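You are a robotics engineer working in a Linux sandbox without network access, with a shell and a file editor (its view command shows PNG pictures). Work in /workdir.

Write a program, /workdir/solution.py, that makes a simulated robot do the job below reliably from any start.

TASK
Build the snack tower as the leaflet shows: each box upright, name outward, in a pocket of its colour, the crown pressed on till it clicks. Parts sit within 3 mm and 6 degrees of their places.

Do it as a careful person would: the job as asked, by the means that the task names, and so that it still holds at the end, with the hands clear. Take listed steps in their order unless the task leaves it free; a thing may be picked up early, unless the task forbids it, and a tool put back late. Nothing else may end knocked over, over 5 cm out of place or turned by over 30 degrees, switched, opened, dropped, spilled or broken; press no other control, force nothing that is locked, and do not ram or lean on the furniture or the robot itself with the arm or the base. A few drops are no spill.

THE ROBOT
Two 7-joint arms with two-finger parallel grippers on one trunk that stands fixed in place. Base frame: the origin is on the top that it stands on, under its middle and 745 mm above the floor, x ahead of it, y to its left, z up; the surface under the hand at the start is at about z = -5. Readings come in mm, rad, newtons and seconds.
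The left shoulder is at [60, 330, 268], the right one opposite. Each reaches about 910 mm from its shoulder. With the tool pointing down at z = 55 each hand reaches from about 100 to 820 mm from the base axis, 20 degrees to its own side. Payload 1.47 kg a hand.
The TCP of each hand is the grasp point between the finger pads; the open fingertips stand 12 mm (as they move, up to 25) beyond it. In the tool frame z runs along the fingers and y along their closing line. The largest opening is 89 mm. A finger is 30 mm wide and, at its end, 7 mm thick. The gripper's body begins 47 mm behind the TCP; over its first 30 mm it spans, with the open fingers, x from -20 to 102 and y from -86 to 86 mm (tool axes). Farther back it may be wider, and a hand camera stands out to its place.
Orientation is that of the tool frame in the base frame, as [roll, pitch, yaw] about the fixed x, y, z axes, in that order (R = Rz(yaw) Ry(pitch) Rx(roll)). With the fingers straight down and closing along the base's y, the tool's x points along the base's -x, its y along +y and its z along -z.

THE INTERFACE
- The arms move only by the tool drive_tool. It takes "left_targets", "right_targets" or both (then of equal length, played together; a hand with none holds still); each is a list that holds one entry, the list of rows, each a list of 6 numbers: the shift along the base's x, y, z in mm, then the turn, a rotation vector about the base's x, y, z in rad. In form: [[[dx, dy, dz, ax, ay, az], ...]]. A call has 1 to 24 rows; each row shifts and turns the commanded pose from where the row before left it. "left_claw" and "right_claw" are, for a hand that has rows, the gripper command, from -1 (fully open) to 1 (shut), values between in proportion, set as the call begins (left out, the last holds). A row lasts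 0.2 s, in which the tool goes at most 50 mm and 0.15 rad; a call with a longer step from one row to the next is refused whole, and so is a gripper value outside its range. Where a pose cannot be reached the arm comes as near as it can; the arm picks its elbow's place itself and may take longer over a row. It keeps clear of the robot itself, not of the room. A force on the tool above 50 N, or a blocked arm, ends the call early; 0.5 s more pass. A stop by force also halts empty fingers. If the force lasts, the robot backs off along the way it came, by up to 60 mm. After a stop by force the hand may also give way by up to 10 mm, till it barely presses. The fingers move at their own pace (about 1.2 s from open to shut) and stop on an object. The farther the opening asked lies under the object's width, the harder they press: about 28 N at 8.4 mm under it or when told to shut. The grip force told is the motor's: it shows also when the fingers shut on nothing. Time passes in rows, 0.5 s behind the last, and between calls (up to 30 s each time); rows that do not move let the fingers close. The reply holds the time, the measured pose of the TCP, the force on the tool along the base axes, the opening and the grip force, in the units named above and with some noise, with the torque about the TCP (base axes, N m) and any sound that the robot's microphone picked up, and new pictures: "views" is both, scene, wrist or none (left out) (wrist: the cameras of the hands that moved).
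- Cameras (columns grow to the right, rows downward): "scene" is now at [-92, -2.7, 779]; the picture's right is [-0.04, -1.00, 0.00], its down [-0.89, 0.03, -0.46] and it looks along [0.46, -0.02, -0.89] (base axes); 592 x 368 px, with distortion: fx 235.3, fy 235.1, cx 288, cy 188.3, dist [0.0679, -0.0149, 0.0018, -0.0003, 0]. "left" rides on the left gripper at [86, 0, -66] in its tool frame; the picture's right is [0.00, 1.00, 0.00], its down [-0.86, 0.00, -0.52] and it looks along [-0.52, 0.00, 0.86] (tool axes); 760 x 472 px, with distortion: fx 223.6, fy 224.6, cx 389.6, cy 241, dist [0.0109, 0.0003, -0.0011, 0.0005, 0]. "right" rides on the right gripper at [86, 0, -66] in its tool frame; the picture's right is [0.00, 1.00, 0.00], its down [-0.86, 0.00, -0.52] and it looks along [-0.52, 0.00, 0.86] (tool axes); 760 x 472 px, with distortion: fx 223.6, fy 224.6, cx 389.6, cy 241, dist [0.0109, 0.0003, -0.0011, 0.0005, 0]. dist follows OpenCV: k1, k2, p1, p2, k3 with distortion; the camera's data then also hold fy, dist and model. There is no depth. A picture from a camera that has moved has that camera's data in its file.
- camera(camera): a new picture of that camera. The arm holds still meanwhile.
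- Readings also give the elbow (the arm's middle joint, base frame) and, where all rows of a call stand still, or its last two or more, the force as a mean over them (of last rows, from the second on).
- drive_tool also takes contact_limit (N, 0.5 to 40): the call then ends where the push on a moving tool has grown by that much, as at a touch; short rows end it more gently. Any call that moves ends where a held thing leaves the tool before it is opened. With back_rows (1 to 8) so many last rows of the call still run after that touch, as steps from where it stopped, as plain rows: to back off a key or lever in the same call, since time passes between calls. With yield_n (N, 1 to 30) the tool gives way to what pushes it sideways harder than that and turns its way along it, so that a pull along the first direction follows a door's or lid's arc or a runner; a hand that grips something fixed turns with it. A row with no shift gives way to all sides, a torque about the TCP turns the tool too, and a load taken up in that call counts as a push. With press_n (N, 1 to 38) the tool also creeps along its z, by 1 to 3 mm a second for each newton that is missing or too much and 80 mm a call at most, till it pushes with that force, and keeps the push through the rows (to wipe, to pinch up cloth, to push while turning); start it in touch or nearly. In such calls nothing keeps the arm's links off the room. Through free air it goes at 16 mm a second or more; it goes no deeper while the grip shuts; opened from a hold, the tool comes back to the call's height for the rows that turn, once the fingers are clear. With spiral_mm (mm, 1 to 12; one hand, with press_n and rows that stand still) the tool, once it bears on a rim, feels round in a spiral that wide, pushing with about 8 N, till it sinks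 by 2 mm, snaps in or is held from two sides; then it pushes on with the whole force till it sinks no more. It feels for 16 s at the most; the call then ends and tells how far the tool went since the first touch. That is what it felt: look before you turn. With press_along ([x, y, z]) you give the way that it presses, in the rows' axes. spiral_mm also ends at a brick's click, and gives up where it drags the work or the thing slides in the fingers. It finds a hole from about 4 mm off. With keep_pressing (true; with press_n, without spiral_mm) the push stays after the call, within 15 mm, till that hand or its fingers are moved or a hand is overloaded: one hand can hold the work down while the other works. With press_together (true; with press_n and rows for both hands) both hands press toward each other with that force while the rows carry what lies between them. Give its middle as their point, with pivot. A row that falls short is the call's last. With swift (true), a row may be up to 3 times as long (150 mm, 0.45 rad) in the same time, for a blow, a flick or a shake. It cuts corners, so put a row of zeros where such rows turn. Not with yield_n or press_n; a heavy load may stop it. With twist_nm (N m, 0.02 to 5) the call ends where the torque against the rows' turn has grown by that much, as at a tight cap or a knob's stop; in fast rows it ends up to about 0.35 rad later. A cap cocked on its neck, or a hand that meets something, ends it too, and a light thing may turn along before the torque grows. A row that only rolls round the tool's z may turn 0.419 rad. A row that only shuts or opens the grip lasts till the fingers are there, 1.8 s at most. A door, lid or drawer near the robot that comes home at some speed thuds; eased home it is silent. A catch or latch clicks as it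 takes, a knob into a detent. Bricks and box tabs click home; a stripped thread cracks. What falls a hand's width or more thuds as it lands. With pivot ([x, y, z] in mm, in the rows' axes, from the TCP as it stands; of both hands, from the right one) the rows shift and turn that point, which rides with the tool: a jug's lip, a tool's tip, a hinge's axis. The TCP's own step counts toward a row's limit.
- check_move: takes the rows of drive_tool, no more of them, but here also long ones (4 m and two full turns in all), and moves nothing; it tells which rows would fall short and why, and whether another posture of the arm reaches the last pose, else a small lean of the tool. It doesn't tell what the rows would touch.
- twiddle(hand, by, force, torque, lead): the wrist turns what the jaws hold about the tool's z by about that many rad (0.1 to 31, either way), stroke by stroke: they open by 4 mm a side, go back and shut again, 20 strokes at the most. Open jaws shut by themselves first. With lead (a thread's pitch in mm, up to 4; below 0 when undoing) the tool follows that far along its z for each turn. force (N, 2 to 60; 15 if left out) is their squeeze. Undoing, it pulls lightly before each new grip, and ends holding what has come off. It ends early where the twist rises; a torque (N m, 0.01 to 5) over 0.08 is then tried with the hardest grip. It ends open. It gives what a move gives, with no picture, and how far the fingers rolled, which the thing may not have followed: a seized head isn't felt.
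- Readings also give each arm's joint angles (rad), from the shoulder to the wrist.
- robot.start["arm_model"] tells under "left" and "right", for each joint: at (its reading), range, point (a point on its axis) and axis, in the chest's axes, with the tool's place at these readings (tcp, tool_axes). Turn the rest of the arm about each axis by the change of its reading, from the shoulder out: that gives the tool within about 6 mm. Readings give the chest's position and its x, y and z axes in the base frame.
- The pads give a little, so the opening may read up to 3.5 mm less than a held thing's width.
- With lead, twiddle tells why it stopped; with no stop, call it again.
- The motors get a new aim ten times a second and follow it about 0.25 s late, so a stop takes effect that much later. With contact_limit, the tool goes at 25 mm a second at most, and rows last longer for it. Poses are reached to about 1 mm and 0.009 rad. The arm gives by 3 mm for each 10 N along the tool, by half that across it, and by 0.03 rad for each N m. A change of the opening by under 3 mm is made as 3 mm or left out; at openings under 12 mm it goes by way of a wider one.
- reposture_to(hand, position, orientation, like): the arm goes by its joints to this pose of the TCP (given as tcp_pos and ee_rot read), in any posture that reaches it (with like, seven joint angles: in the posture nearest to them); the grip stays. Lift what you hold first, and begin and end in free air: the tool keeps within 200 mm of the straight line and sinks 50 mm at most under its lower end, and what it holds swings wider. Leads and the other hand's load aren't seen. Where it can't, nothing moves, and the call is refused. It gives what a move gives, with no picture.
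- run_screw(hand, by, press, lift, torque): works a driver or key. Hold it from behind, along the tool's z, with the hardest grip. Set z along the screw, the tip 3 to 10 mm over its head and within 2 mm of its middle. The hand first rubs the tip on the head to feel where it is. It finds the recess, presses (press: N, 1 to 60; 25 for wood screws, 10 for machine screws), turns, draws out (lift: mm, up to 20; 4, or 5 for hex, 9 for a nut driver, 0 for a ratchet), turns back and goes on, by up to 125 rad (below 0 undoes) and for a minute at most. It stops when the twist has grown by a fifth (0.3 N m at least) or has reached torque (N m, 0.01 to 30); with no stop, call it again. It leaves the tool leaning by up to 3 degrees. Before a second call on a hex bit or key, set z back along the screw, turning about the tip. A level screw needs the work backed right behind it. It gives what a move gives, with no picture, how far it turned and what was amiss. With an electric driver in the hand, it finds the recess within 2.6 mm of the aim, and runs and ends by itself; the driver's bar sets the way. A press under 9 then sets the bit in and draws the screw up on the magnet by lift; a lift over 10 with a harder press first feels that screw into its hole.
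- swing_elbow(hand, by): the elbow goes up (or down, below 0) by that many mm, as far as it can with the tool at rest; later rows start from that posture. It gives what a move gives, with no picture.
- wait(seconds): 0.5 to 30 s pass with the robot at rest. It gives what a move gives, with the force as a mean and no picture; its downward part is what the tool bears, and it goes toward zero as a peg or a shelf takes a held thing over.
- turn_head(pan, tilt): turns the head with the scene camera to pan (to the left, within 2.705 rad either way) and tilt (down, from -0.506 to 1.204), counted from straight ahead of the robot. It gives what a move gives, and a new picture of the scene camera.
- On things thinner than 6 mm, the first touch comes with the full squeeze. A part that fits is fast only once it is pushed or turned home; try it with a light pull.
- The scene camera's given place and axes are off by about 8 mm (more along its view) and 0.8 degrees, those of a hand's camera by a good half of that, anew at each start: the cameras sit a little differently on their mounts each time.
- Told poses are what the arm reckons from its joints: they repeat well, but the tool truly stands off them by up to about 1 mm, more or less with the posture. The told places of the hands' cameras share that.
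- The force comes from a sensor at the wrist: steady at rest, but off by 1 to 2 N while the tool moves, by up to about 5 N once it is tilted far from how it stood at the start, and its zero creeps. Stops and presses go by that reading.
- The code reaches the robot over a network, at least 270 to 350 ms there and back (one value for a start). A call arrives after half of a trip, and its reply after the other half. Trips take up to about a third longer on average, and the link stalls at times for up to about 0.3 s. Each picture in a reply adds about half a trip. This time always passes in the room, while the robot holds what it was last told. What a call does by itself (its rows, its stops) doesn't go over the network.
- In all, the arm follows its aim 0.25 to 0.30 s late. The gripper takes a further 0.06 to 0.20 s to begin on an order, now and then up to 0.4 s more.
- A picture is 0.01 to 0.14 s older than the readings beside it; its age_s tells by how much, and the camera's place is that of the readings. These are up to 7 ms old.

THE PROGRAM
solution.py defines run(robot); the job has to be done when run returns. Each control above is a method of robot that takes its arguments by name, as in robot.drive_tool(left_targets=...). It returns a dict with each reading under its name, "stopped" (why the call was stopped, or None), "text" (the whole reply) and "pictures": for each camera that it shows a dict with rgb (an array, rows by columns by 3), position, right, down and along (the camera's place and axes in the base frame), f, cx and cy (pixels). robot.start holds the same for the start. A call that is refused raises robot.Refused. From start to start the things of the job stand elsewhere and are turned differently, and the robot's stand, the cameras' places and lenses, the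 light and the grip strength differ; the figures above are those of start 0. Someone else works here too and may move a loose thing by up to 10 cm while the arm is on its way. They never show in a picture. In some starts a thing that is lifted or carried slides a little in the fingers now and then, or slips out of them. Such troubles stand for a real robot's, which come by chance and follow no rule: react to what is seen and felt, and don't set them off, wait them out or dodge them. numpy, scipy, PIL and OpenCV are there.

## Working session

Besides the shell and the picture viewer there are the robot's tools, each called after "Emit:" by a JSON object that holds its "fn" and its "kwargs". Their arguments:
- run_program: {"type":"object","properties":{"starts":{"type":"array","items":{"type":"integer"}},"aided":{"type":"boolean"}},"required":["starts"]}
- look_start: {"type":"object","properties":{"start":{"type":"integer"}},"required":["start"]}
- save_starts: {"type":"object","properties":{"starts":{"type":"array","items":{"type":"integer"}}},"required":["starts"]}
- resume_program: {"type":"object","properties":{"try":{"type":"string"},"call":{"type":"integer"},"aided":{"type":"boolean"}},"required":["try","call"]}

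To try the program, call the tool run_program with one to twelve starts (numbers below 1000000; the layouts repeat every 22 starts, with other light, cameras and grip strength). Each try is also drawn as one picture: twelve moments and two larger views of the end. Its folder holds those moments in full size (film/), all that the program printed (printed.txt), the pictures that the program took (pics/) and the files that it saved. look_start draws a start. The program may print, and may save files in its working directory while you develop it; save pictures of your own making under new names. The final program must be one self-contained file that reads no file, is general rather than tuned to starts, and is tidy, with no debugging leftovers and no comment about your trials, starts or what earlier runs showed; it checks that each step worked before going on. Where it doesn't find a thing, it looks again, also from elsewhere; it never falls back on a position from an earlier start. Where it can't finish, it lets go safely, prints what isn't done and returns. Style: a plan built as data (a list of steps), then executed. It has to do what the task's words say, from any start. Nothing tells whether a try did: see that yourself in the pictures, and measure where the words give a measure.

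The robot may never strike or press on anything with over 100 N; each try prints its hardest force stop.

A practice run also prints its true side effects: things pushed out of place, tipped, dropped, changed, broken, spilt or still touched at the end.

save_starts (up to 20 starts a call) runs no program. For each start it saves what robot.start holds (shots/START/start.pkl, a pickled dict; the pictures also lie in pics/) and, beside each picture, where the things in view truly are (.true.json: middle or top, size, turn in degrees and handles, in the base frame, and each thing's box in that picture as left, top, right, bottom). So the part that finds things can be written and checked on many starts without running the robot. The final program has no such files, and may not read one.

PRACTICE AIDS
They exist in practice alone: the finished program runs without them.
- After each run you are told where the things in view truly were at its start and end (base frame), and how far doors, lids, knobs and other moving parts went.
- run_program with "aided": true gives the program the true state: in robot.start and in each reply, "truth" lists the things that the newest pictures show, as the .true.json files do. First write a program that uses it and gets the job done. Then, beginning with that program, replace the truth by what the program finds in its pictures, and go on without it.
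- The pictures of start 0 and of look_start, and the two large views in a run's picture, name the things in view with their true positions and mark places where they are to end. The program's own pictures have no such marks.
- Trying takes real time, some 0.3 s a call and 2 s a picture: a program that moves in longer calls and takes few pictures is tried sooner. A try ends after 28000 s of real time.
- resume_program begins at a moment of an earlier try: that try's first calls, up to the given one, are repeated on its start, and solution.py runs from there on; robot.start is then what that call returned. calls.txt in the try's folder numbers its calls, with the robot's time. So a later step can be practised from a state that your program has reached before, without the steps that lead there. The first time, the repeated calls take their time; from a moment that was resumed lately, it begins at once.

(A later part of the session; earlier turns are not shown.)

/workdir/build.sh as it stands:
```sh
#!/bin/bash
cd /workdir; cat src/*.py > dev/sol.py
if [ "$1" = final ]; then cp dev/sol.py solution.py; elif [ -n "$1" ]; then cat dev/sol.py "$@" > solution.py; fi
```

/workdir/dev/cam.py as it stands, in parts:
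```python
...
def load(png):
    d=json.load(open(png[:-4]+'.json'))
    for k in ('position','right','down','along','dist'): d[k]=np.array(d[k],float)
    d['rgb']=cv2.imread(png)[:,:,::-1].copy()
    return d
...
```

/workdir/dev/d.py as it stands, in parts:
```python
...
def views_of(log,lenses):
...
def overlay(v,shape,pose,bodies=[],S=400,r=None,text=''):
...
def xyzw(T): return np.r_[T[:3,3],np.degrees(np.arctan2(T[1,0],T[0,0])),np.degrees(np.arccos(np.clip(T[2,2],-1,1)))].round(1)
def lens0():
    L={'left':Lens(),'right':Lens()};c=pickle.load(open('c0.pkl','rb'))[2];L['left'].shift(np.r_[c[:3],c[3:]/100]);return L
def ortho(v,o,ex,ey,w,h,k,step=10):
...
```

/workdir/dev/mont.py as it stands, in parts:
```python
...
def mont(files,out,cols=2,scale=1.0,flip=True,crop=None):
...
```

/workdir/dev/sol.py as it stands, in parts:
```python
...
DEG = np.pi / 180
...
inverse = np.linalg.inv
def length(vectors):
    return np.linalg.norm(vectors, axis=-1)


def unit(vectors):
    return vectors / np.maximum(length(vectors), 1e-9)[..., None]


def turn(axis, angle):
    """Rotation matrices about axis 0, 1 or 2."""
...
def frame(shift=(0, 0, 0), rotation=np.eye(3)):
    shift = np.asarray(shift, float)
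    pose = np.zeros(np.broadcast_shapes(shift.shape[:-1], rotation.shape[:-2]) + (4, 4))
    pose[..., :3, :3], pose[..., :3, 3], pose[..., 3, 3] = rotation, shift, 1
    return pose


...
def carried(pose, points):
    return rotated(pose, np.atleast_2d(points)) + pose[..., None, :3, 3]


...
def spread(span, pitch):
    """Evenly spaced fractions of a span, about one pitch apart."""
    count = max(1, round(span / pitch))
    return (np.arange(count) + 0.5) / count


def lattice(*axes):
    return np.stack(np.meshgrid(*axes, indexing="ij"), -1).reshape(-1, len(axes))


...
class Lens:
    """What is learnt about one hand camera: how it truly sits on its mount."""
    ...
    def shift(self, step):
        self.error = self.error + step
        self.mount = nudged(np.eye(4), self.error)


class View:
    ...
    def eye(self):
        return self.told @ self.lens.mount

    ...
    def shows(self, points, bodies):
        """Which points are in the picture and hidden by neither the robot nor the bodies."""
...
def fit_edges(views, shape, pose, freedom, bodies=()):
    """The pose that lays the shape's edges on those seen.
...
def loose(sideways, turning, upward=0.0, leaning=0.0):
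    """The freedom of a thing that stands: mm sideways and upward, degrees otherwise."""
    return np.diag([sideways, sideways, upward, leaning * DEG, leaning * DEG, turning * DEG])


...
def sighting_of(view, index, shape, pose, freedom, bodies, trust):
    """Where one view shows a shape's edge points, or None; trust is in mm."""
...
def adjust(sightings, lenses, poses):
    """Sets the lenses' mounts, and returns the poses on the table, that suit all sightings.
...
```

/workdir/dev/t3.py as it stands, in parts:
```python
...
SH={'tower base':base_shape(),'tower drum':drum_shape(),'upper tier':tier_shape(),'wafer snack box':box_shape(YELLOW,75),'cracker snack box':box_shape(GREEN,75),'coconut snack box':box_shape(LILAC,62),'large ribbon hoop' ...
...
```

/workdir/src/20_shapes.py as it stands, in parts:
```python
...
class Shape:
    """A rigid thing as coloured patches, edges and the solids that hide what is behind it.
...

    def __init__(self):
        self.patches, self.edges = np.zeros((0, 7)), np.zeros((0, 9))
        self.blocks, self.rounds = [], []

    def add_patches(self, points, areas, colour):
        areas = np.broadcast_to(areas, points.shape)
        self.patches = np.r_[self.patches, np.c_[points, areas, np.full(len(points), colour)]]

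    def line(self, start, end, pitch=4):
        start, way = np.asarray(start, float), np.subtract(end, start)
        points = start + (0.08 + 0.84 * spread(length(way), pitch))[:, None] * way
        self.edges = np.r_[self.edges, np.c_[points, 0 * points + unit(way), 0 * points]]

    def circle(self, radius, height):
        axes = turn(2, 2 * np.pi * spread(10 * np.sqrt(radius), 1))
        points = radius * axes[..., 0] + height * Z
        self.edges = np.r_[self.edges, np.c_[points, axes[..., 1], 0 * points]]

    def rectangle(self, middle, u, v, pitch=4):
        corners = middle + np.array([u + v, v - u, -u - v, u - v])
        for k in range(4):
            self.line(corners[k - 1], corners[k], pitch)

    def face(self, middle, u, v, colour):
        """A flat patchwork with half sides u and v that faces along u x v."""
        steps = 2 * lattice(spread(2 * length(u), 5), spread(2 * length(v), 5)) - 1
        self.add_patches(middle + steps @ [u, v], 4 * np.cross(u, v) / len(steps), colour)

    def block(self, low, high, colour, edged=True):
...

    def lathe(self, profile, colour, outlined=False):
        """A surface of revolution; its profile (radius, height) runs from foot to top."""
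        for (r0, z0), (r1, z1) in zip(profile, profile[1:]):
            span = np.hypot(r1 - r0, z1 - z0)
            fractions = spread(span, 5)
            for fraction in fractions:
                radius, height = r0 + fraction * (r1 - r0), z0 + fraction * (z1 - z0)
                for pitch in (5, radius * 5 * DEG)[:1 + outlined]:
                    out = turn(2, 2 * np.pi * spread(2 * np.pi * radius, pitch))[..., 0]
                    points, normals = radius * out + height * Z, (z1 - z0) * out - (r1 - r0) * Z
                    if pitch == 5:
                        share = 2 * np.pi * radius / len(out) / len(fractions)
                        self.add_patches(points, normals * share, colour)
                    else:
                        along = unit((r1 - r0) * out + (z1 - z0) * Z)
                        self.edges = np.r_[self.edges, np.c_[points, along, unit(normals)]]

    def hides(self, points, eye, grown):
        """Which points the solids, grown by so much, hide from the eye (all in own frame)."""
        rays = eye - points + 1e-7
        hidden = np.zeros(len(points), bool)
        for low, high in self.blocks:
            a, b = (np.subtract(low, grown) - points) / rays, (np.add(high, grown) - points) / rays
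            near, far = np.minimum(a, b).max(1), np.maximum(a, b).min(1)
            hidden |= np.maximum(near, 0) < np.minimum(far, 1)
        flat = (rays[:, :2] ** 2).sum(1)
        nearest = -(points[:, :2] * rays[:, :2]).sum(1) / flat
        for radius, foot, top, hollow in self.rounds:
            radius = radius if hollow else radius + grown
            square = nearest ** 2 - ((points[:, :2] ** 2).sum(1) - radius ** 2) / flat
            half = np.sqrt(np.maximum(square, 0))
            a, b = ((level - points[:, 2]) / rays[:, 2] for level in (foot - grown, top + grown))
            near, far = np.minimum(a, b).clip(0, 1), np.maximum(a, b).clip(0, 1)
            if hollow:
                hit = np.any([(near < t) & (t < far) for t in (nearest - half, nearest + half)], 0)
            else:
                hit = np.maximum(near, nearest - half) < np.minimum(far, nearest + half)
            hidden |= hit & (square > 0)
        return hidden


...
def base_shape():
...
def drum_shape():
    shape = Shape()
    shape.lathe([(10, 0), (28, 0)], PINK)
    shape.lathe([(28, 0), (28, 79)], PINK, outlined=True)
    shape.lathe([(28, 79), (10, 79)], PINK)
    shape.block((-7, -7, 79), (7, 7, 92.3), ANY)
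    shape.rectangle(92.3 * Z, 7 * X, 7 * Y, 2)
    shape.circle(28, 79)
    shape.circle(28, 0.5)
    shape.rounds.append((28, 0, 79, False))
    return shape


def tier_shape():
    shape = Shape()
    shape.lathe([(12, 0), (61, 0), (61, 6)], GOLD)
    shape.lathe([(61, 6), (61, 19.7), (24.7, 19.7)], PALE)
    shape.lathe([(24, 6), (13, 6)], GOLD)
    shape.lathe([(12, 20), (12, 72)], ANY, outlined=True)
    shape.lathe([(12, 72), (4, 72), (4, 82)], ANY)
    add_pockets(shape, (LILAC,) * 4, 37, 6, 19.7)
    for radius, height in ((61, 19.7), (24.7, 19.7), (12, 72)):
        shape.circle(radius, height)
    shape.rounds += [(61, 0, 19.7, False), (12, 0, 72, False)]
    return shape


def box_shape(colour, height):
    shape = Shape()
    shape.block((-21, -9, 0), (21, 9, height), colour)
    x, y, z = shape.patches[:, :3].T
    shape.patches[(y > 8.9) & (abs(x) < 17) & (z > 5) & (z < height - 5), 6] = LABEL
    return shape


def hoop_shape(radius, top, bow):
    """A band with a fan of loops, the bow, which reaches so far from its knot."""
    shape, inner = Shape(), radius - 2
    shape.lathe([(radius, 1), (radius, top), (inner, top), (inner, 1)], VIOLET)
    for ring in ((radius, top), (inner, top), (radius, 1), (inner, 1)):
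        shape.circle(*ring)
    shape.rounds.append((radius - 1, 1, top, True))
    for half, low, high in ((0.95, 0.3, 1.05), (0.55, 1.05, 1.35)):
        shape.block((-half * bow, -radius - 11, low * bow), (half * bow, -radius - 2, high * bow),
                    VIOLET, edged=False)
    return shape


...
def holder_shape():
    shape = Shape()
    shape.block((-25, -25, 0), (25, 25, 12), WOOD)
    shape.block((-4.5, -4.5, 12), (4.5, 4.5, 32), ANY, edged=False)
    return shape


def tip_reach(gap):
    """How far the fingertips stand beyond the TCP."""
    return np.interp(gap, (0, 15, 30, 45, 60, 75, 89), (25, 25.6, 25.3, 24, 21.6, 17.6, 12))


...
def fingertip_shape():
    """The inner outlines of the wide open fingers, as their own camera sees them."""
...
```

View /tmp/a.png

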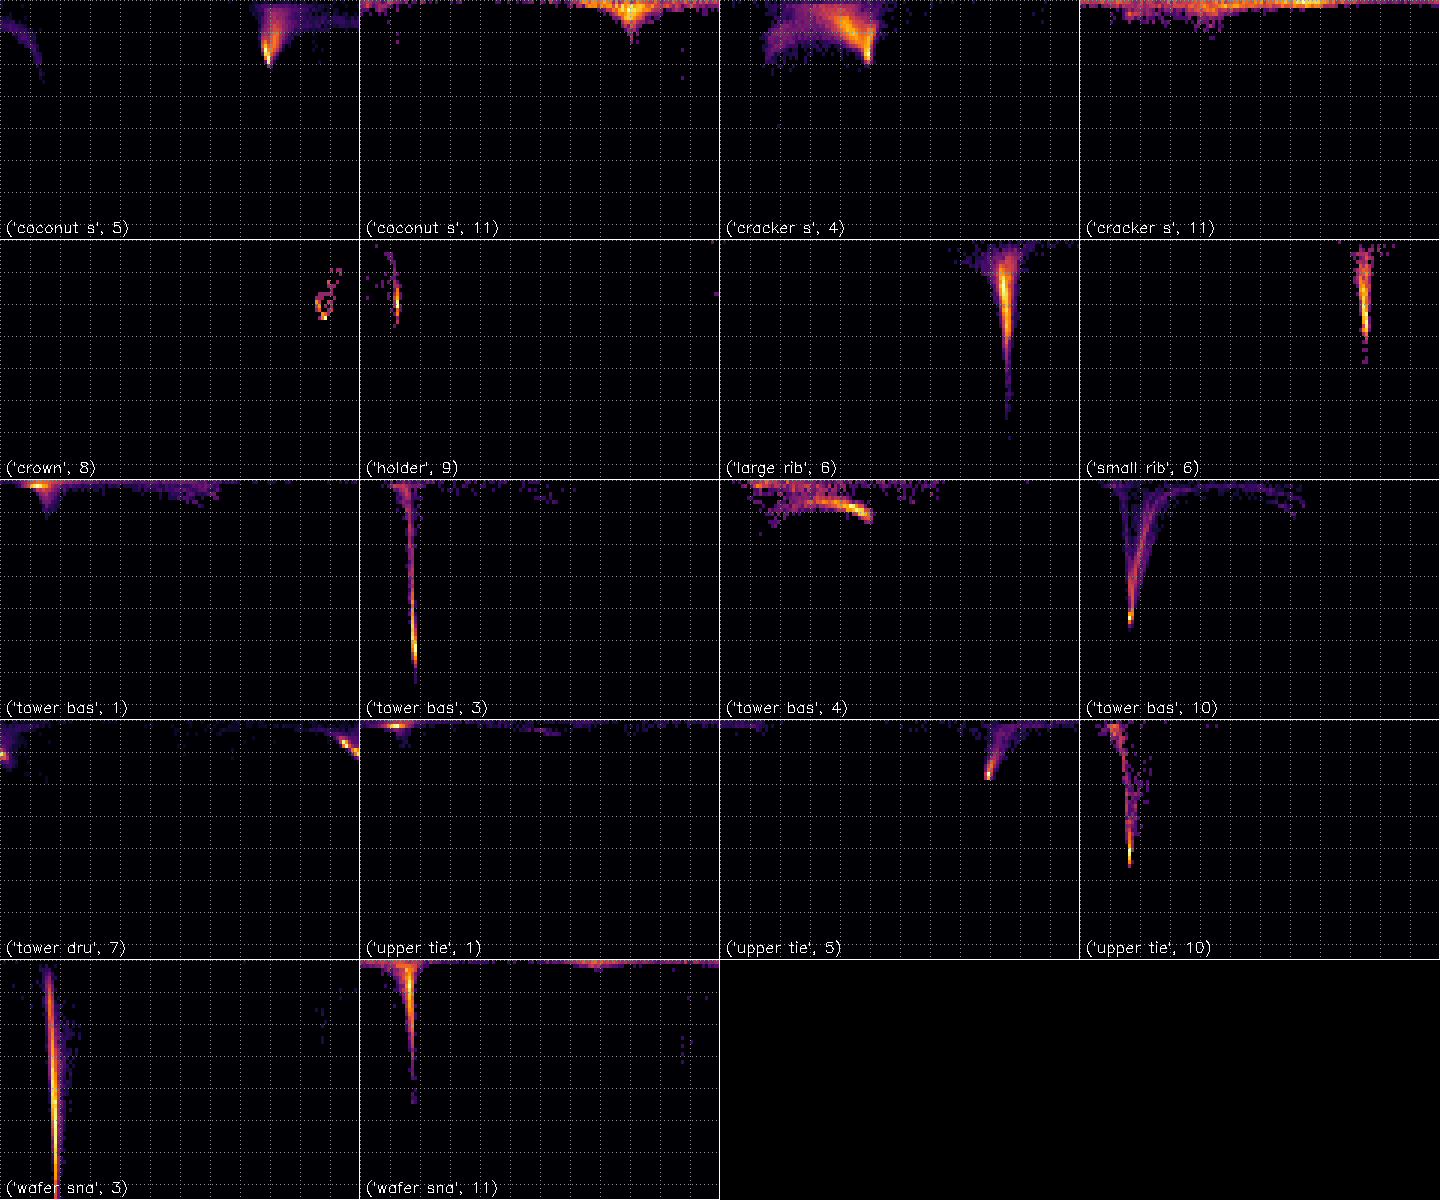

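```bash
cd /workdir/dev && cat > t8.py <<'E'
from t3 import *
V=views_of(pickle.load(open('../runs/005_start0/log.pkl','rb')),lens0())
for v in V:v.centre=v.centre+.5
T=frame((361.4,269.7,-5),turn(2,(-20.7-90)*DEG));ims=[]
for i in (8,4,6,7): ims.append(ortho(V[i],carried(T,[0,-2.5,0])[0],T[:3,0],Z,70,120,5))
C=pickle.load(open('cal.pkl','rb'));acc={}
for n in range(22):
    log=pickle.load(open(f'surv/{n}.pkl','rb'));L={'left':Lens(),'right':Lens()};V=views_of(log,L);E,P,names=C[n]
    for s in L:L[s].shift(E[s])
    for i,(a,p) in enumerate(zip(names,P)):
        if 'box' not in a:continue
        B=[(SH[a2],p2,3) for j,(a2,p2) in enumerate(zip(names,P)) if j!=i]
        for v in V[::2]:
            for s in (1,-1):
                d=v.eye[:3,3]-p[:3,3]
                if -s*unit(d)@p[:3,1]>.4 and length(d)<560 and v.shows(carried(p,lattice([-20,20],[-9*s],[2,35,60])),B).all():
                    acc.setdefault((a,s),[]).append(ortho(v,carried(p,[0,-9*s,0])[0],s*p[:3,0],Z,46,80,5,0).astype(np.float32))
o=[]
for k in sorted(acc):
    im=np.mean(acc[k],0);im=(im*255/im.max()).astype(np.uint8);im[::50,::3]=255;o.append(im);print(k,len(acc[k]))
mont([np.hstack(ims),np.hstack(o)],'/tmp/a.png',1,flip=False);pickle.dump({k:np.mean(a,0) for k,a in acc.items()},open('faces.pkl','wb'))
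E
python3 t8.py
```

```text
('coconut snack box', -1) 49
('coconut snack box', 1) 61
('cracker snack box', -1) 65
('cracker snack box', 1) 48
('wafer snack box', -1) 68
('wafer snack box', 1) 59
```

View /tmp/a.png

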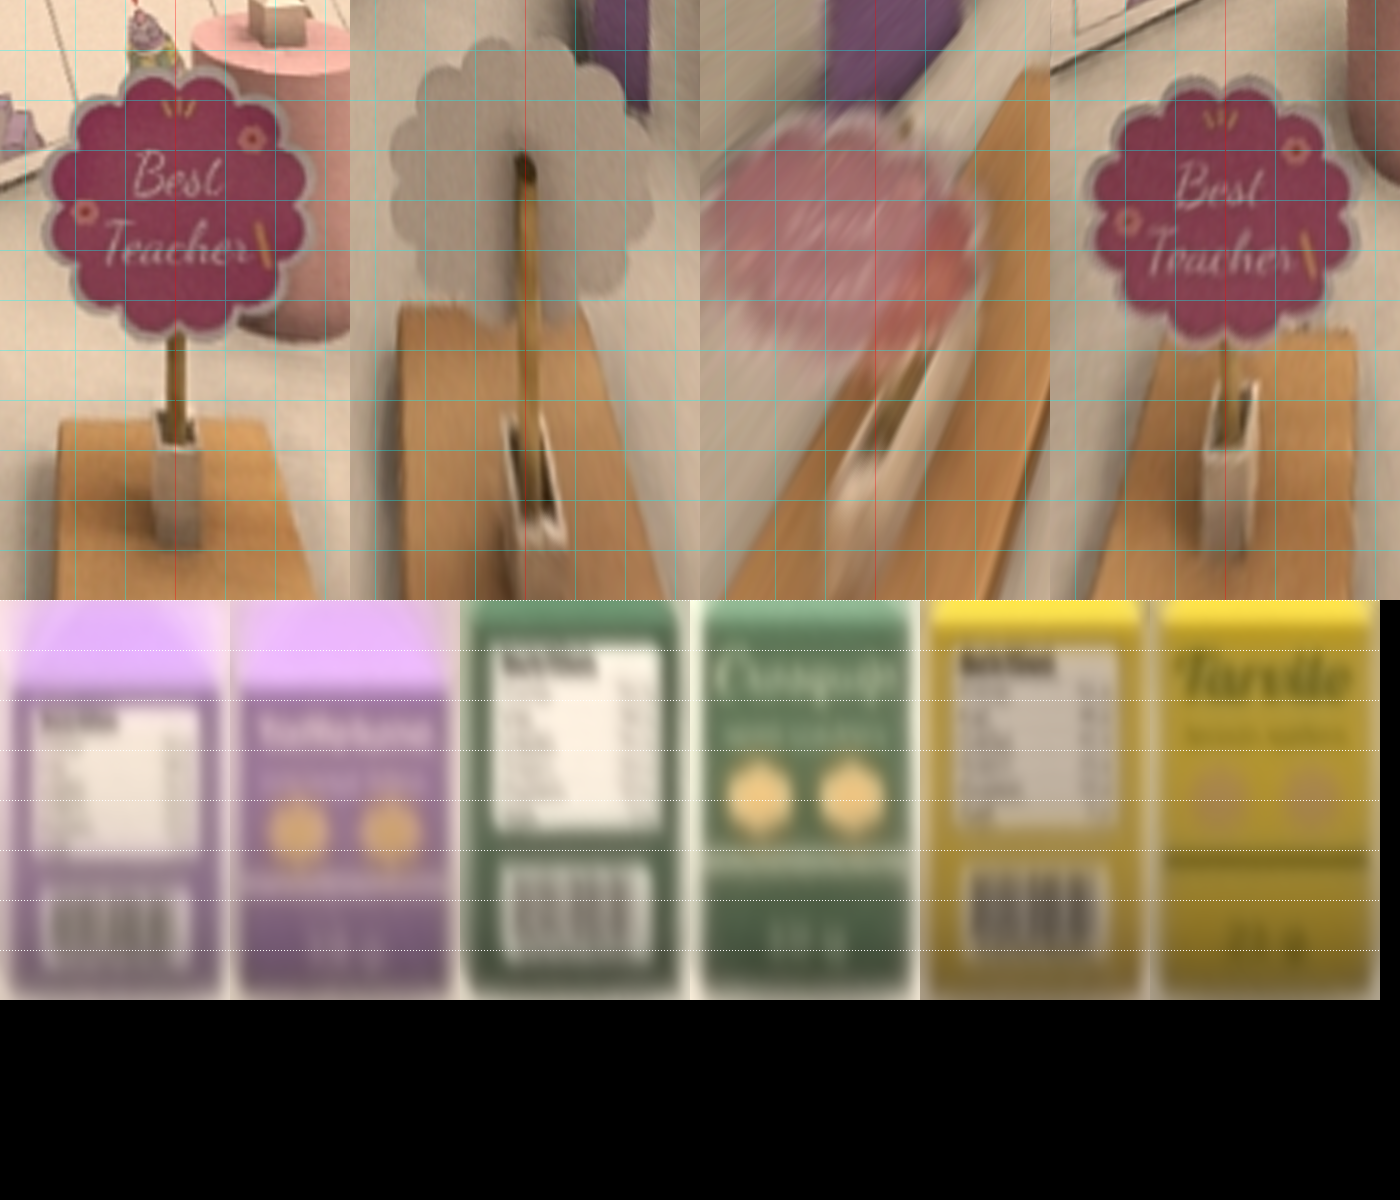

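```bash
cd /workdir && python3 - <<'E'
s=open('src/20_shapes.py').read()
a=s.index("def box_shape");b=s.index("def hoop_shape")
s=s[:a]+'''def box_shape(colour, height):
    """A snack box: two biscuits and a stripe in front, a label and a bar code behind."""
    shape = Shape(pitch=3)
    shape.block((-21, -9, 0), (21, 9, height), colour)
    x, y, z = shape.patches[:, :3].T
    for half, low, high in ((16.5, 0.45, 0.95), (15, 0.1, 0.36)):
        shape.patches[(y > 8.9) & (abs(x) < half) & (z > low * height) & (z < high * height),
                      6] = LABEL
        shape.rectangle(9 * Y + (low + high) / 2 * height * Z, half * X,
                        (high - low) / 2 * height * Z, 8)
    shape.patches[(y < -8.9) & (np.hypot(abs(x) - 9.3, z - 0.54 * height) < 6.7), 6] = WOOD
    for level in (0.35, 0.39):
        shape.line((-21, -9, level * height), (21, -9, level * height), 6)
    return shape


'''+s[b:]
s=s.replace('''def __init__(self):
        self.patches''','''def __init__(self, pitch=5):
        self.pitch = pitch
        self.patches''').replace("lattice(spread(2 * length(u), 5), spread(2 * length(v), 5)) - 1","lattice(*(spread(2 * length(half), self.pitch) for half in (u, v))) - 1")
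a=s.index("    def lathe");b=s.index("    def hides")
s=s[:a]+'''    def lathe(self, profile, colour):
        """A surface of revolution; its profile (radius, height) runs from foot to top."""
        for (r0, z0), (r1, z1) in zip(profile, profile[1:]):
            fractions = spread(np.hypot(r1 - r0, z1 - z0), self.pitch)
            for fraction in fractions:
                radius, height = r0 + fraction * (r1 - r0), z0 + fraction * (z1 - z0)
                out = turn(2, 2 * np.pi * spread(2 * np.pi * radius, self.pitch))[..., 0]
                share = 2 * np.pi * radius / len(out) / len(fractions)
                self.add_patches(radius * out + height * Z,
                                 share * ((z1 - z0) * out - (r1 - r0) * Z), colour)

    def rod(self, radius, foot, top, colour):
        self.lathe([(radius, foot), (radius, top)], colour)
        self.rounds.append((radius, foot, top, False))
        out = turn(2, 2 * np.pi * spread(72, 1))[..., 0]
        for height in foot + (top - foot) * spread(top - foot, self.pitch):
            self.edges = np.r_[self.edges, np.c_[radius * out + height * Z, 0 * out + Z, out]]

'''+s[b:]
s=s.replace("shape.lathe([(28, 0), (28, 79)], PINK, outlined=True)","shape.rod(28, 0, 79, PINK)").replace("    shape.rounds.append((28, 0, 79, False))\n","")
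s=s.replace("shape.lathe([(12, 20), (12, 72)], ANY, outlined=True)","shape.rod(12, 15, 72, ANY)").replace("shape.rounds += [(61, 0, 19.7, False), (12, 0, 72, False)]","shape.rounds.append((61, 0, 19.7, False))")
s=s.replace('''def tip_reach''','''def topper_shape(middle=70, ahead=2.5, top=73):
    """A stick, its tip at the origin, with a sign of twelve lobes in front of it."""
    shape = Shape(pitch=3)
    shape.rod(2, 0, top, ANY)
    for height in (0, top):
        shape.circle(2, height)
    centre = middle * Z - ahead * Y
    disc = lattice(np.arange(-26, 27, 4), [0], np.arange(-26, 27, 4))
    shape.add_patches(centre + disc[length(disc) < 24], -16 * Y, MAGENTA)
    shape.add_patches(centre + disc[length(disc) < 27], 16 * Y, PALE)
    for lobe in 2 * np.pi * spread(12, 1):
        axes = turn(1, lobe + np.array([-0.7, 0, 0.7]))
        for radius in (6.8, 4.8):
            points = centre + 20.7 * turn(1, lobe)[:, 0] + radius * axes[..., 0]
            shape.edges = np.r_[shape.edges, np.c_[points, axes[..., 2], 0 * points]]
    for wide, high in ((24, 11), (19, 19), (11, 24)):
        shape.blocks.append((centre - (wide, 0.8, high), centre + (wide, 0.8, high)))
    return shape


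def tip_reach''')
open('src/20_shapes.py','w').write(s)
E
./build.sh; cd dev; cat > t9.py <<'E'
from t3 import *
L=lens0();V=views_of(pickle.load(open('../runs/005_start0/log.pkl','rb')),L);W=views_of(pickle.load(open('../runs/008_start0/log.pkl','rb')),L)
P=[frame((294,7,-5),turn(2,-77*DEG)),frame((506.5,-117.4,-5),turn(2,-77*DEG))];sh=[base_shape(),tier_shape()]
w=copy.copy(V[-1]);w.rgb=np.mean([v.rgb for v in V[:25]],0).astype(np.uint8);w.told=np.mean([inverse(v.tool)@v.told for v in W[:20]],0);w.tool=np.eye(4);w.hand=Shape()
S=[sighting_of(v,i,sh[i],P[i],loose(1,1,1),[],.5) for v in V for i in (0,1)]+[sighting_of(w,None,fingertip_shape(),w.tool,loose(1,0,3),[],.1)]
P=adjust([s for s in S if s],[L['left']],P);print(L['left'].error*[1,1,1,57,57,57],[xyzw(p) for p in P])
print(pickle.load(open('cal.pkl','rb'))[0][0]['left']*[1,1,1,57,57,57])
e=L['left'].error;pickle.dump((0,0,np.r_[e[:3],e[3:]*100]),open('c0.pkl','wb'))
H=fit_edges(V[3:9],holder_shape(),frame((361.4,269.7,-5),turn(2,(-20.7-90)*DEG)),loose(1,1,1)).pose;print(xyzw(H));B=[(holder_shape(),H,0)]
vs=V[3:9]+[W[56]];res=[]
for mid in (69,70,71):
  for ah in (2,2.5,3):
    for top in (70,72,74):
        f=fit_edges(vs,topper_shape(mid,ah,top),H@frame(12*Z),loose(.7,3,.01,2),B);res.append((f.support.round(3),mid,ah,top,xyzw(inverse(H)@f.pose),f.pose))
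res.sort(key=lambda r:-r[0])
for r in res[:5]:print(r[:-1])
sh=topper_shape(*res[0][1:4]);T=res[0][-1]
ims=[overlay(v,sh,T,B) for v in vs]
G=W[59].tool@inverse(W[57].tool)@T;f=fit_edges([W[59]],sh,G,loose(1,3,.01,2));print(xyzw(G),xyzw(f.pose),f[1:]);ims.append(overlay(W[59],sh,f.pose))
mont(ims,'/tmp/a.png',4,flip=False)
vs=[V[i] for i in (22,23,24,25,26)]+[W[31]];res=[]
for R in (83.5,84):
  for r in (82,82.4):
    for h in (17,18,19):
      for lo in (0,1,2):
        s=Shape()
        for c in ((R,h),(r,h),(R,lo),(r,lo)):s.circle(*c)
        s.rounds.append(((R+r)/2,lo,h,True))
        f=fit_edges(vs,s,frame((343,-203.5,P[0][2,3])),loose(1,0));res.append((f.support.round(3),R,r,h,lo,xyzw(f.pose)))
for r in sorted(res,key=lambda r:-r[0])[:4]:print(r)
E
python3 t9.py
```

```text
[ 0.84  0.5   1.01 -0.62  0.11 -0.31] [array([293.9,   7.1,  -4.5, -76.7,   0. ]), array([ 506.7, -117.3,   -4.5,  -77.2,    0. ])]
[ 1.    0.59  0.94 -0.57  0.05 -0.18]
[ 361.4  269.7   -4.5 -110.8    0. ]
(np.float64(0.675), 69, 2.5, 74, array([ 0.1,  0.8, 12. , -0.1,  2.3]))
(np.float64(0.674), 70, 2.5, 74, array([ 0.1,  0.8, 12. , -0.1,  2.3]))
(np.float64(0.666), 69, 2.5, 70, array([ 0.1,  0.8, 12. , -0.1,  2.3]))
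(np.float64(0.666), 70, 3, 74, array([ 0.1,  0.5, 12. ,  0.3,  1.9]))
(np.float64(0.662), 69, 3, 74, array([ 0.1,  0.5, 12. ,  0.1,  1.9]))
[296.1   8.  217.4 -77.3   2.3] [294.    6.4 217.4 -77.3   0.1] (np.float64(0.8009498446168234), 62)
(np.float64(0.725), 84, 82, 18, 2, array([ 342.8, -203.8,   -4.5,    0. ,    0. ]))
(np.float64(0.71), 84, 82, 18, 1, array([ 342.8, -203.8,   -4.5,    0. ,    0. ]))
(np.float64(0.698), 84, 82, 19, 2, array([ 342.6, -203.8,   -4.5,    0. ,    0. ]))
(np.float64(0.688), 84, 82, 19, 1, array([ 342.6, -203.7,   -4.5,    0. ,    0. ]))
```

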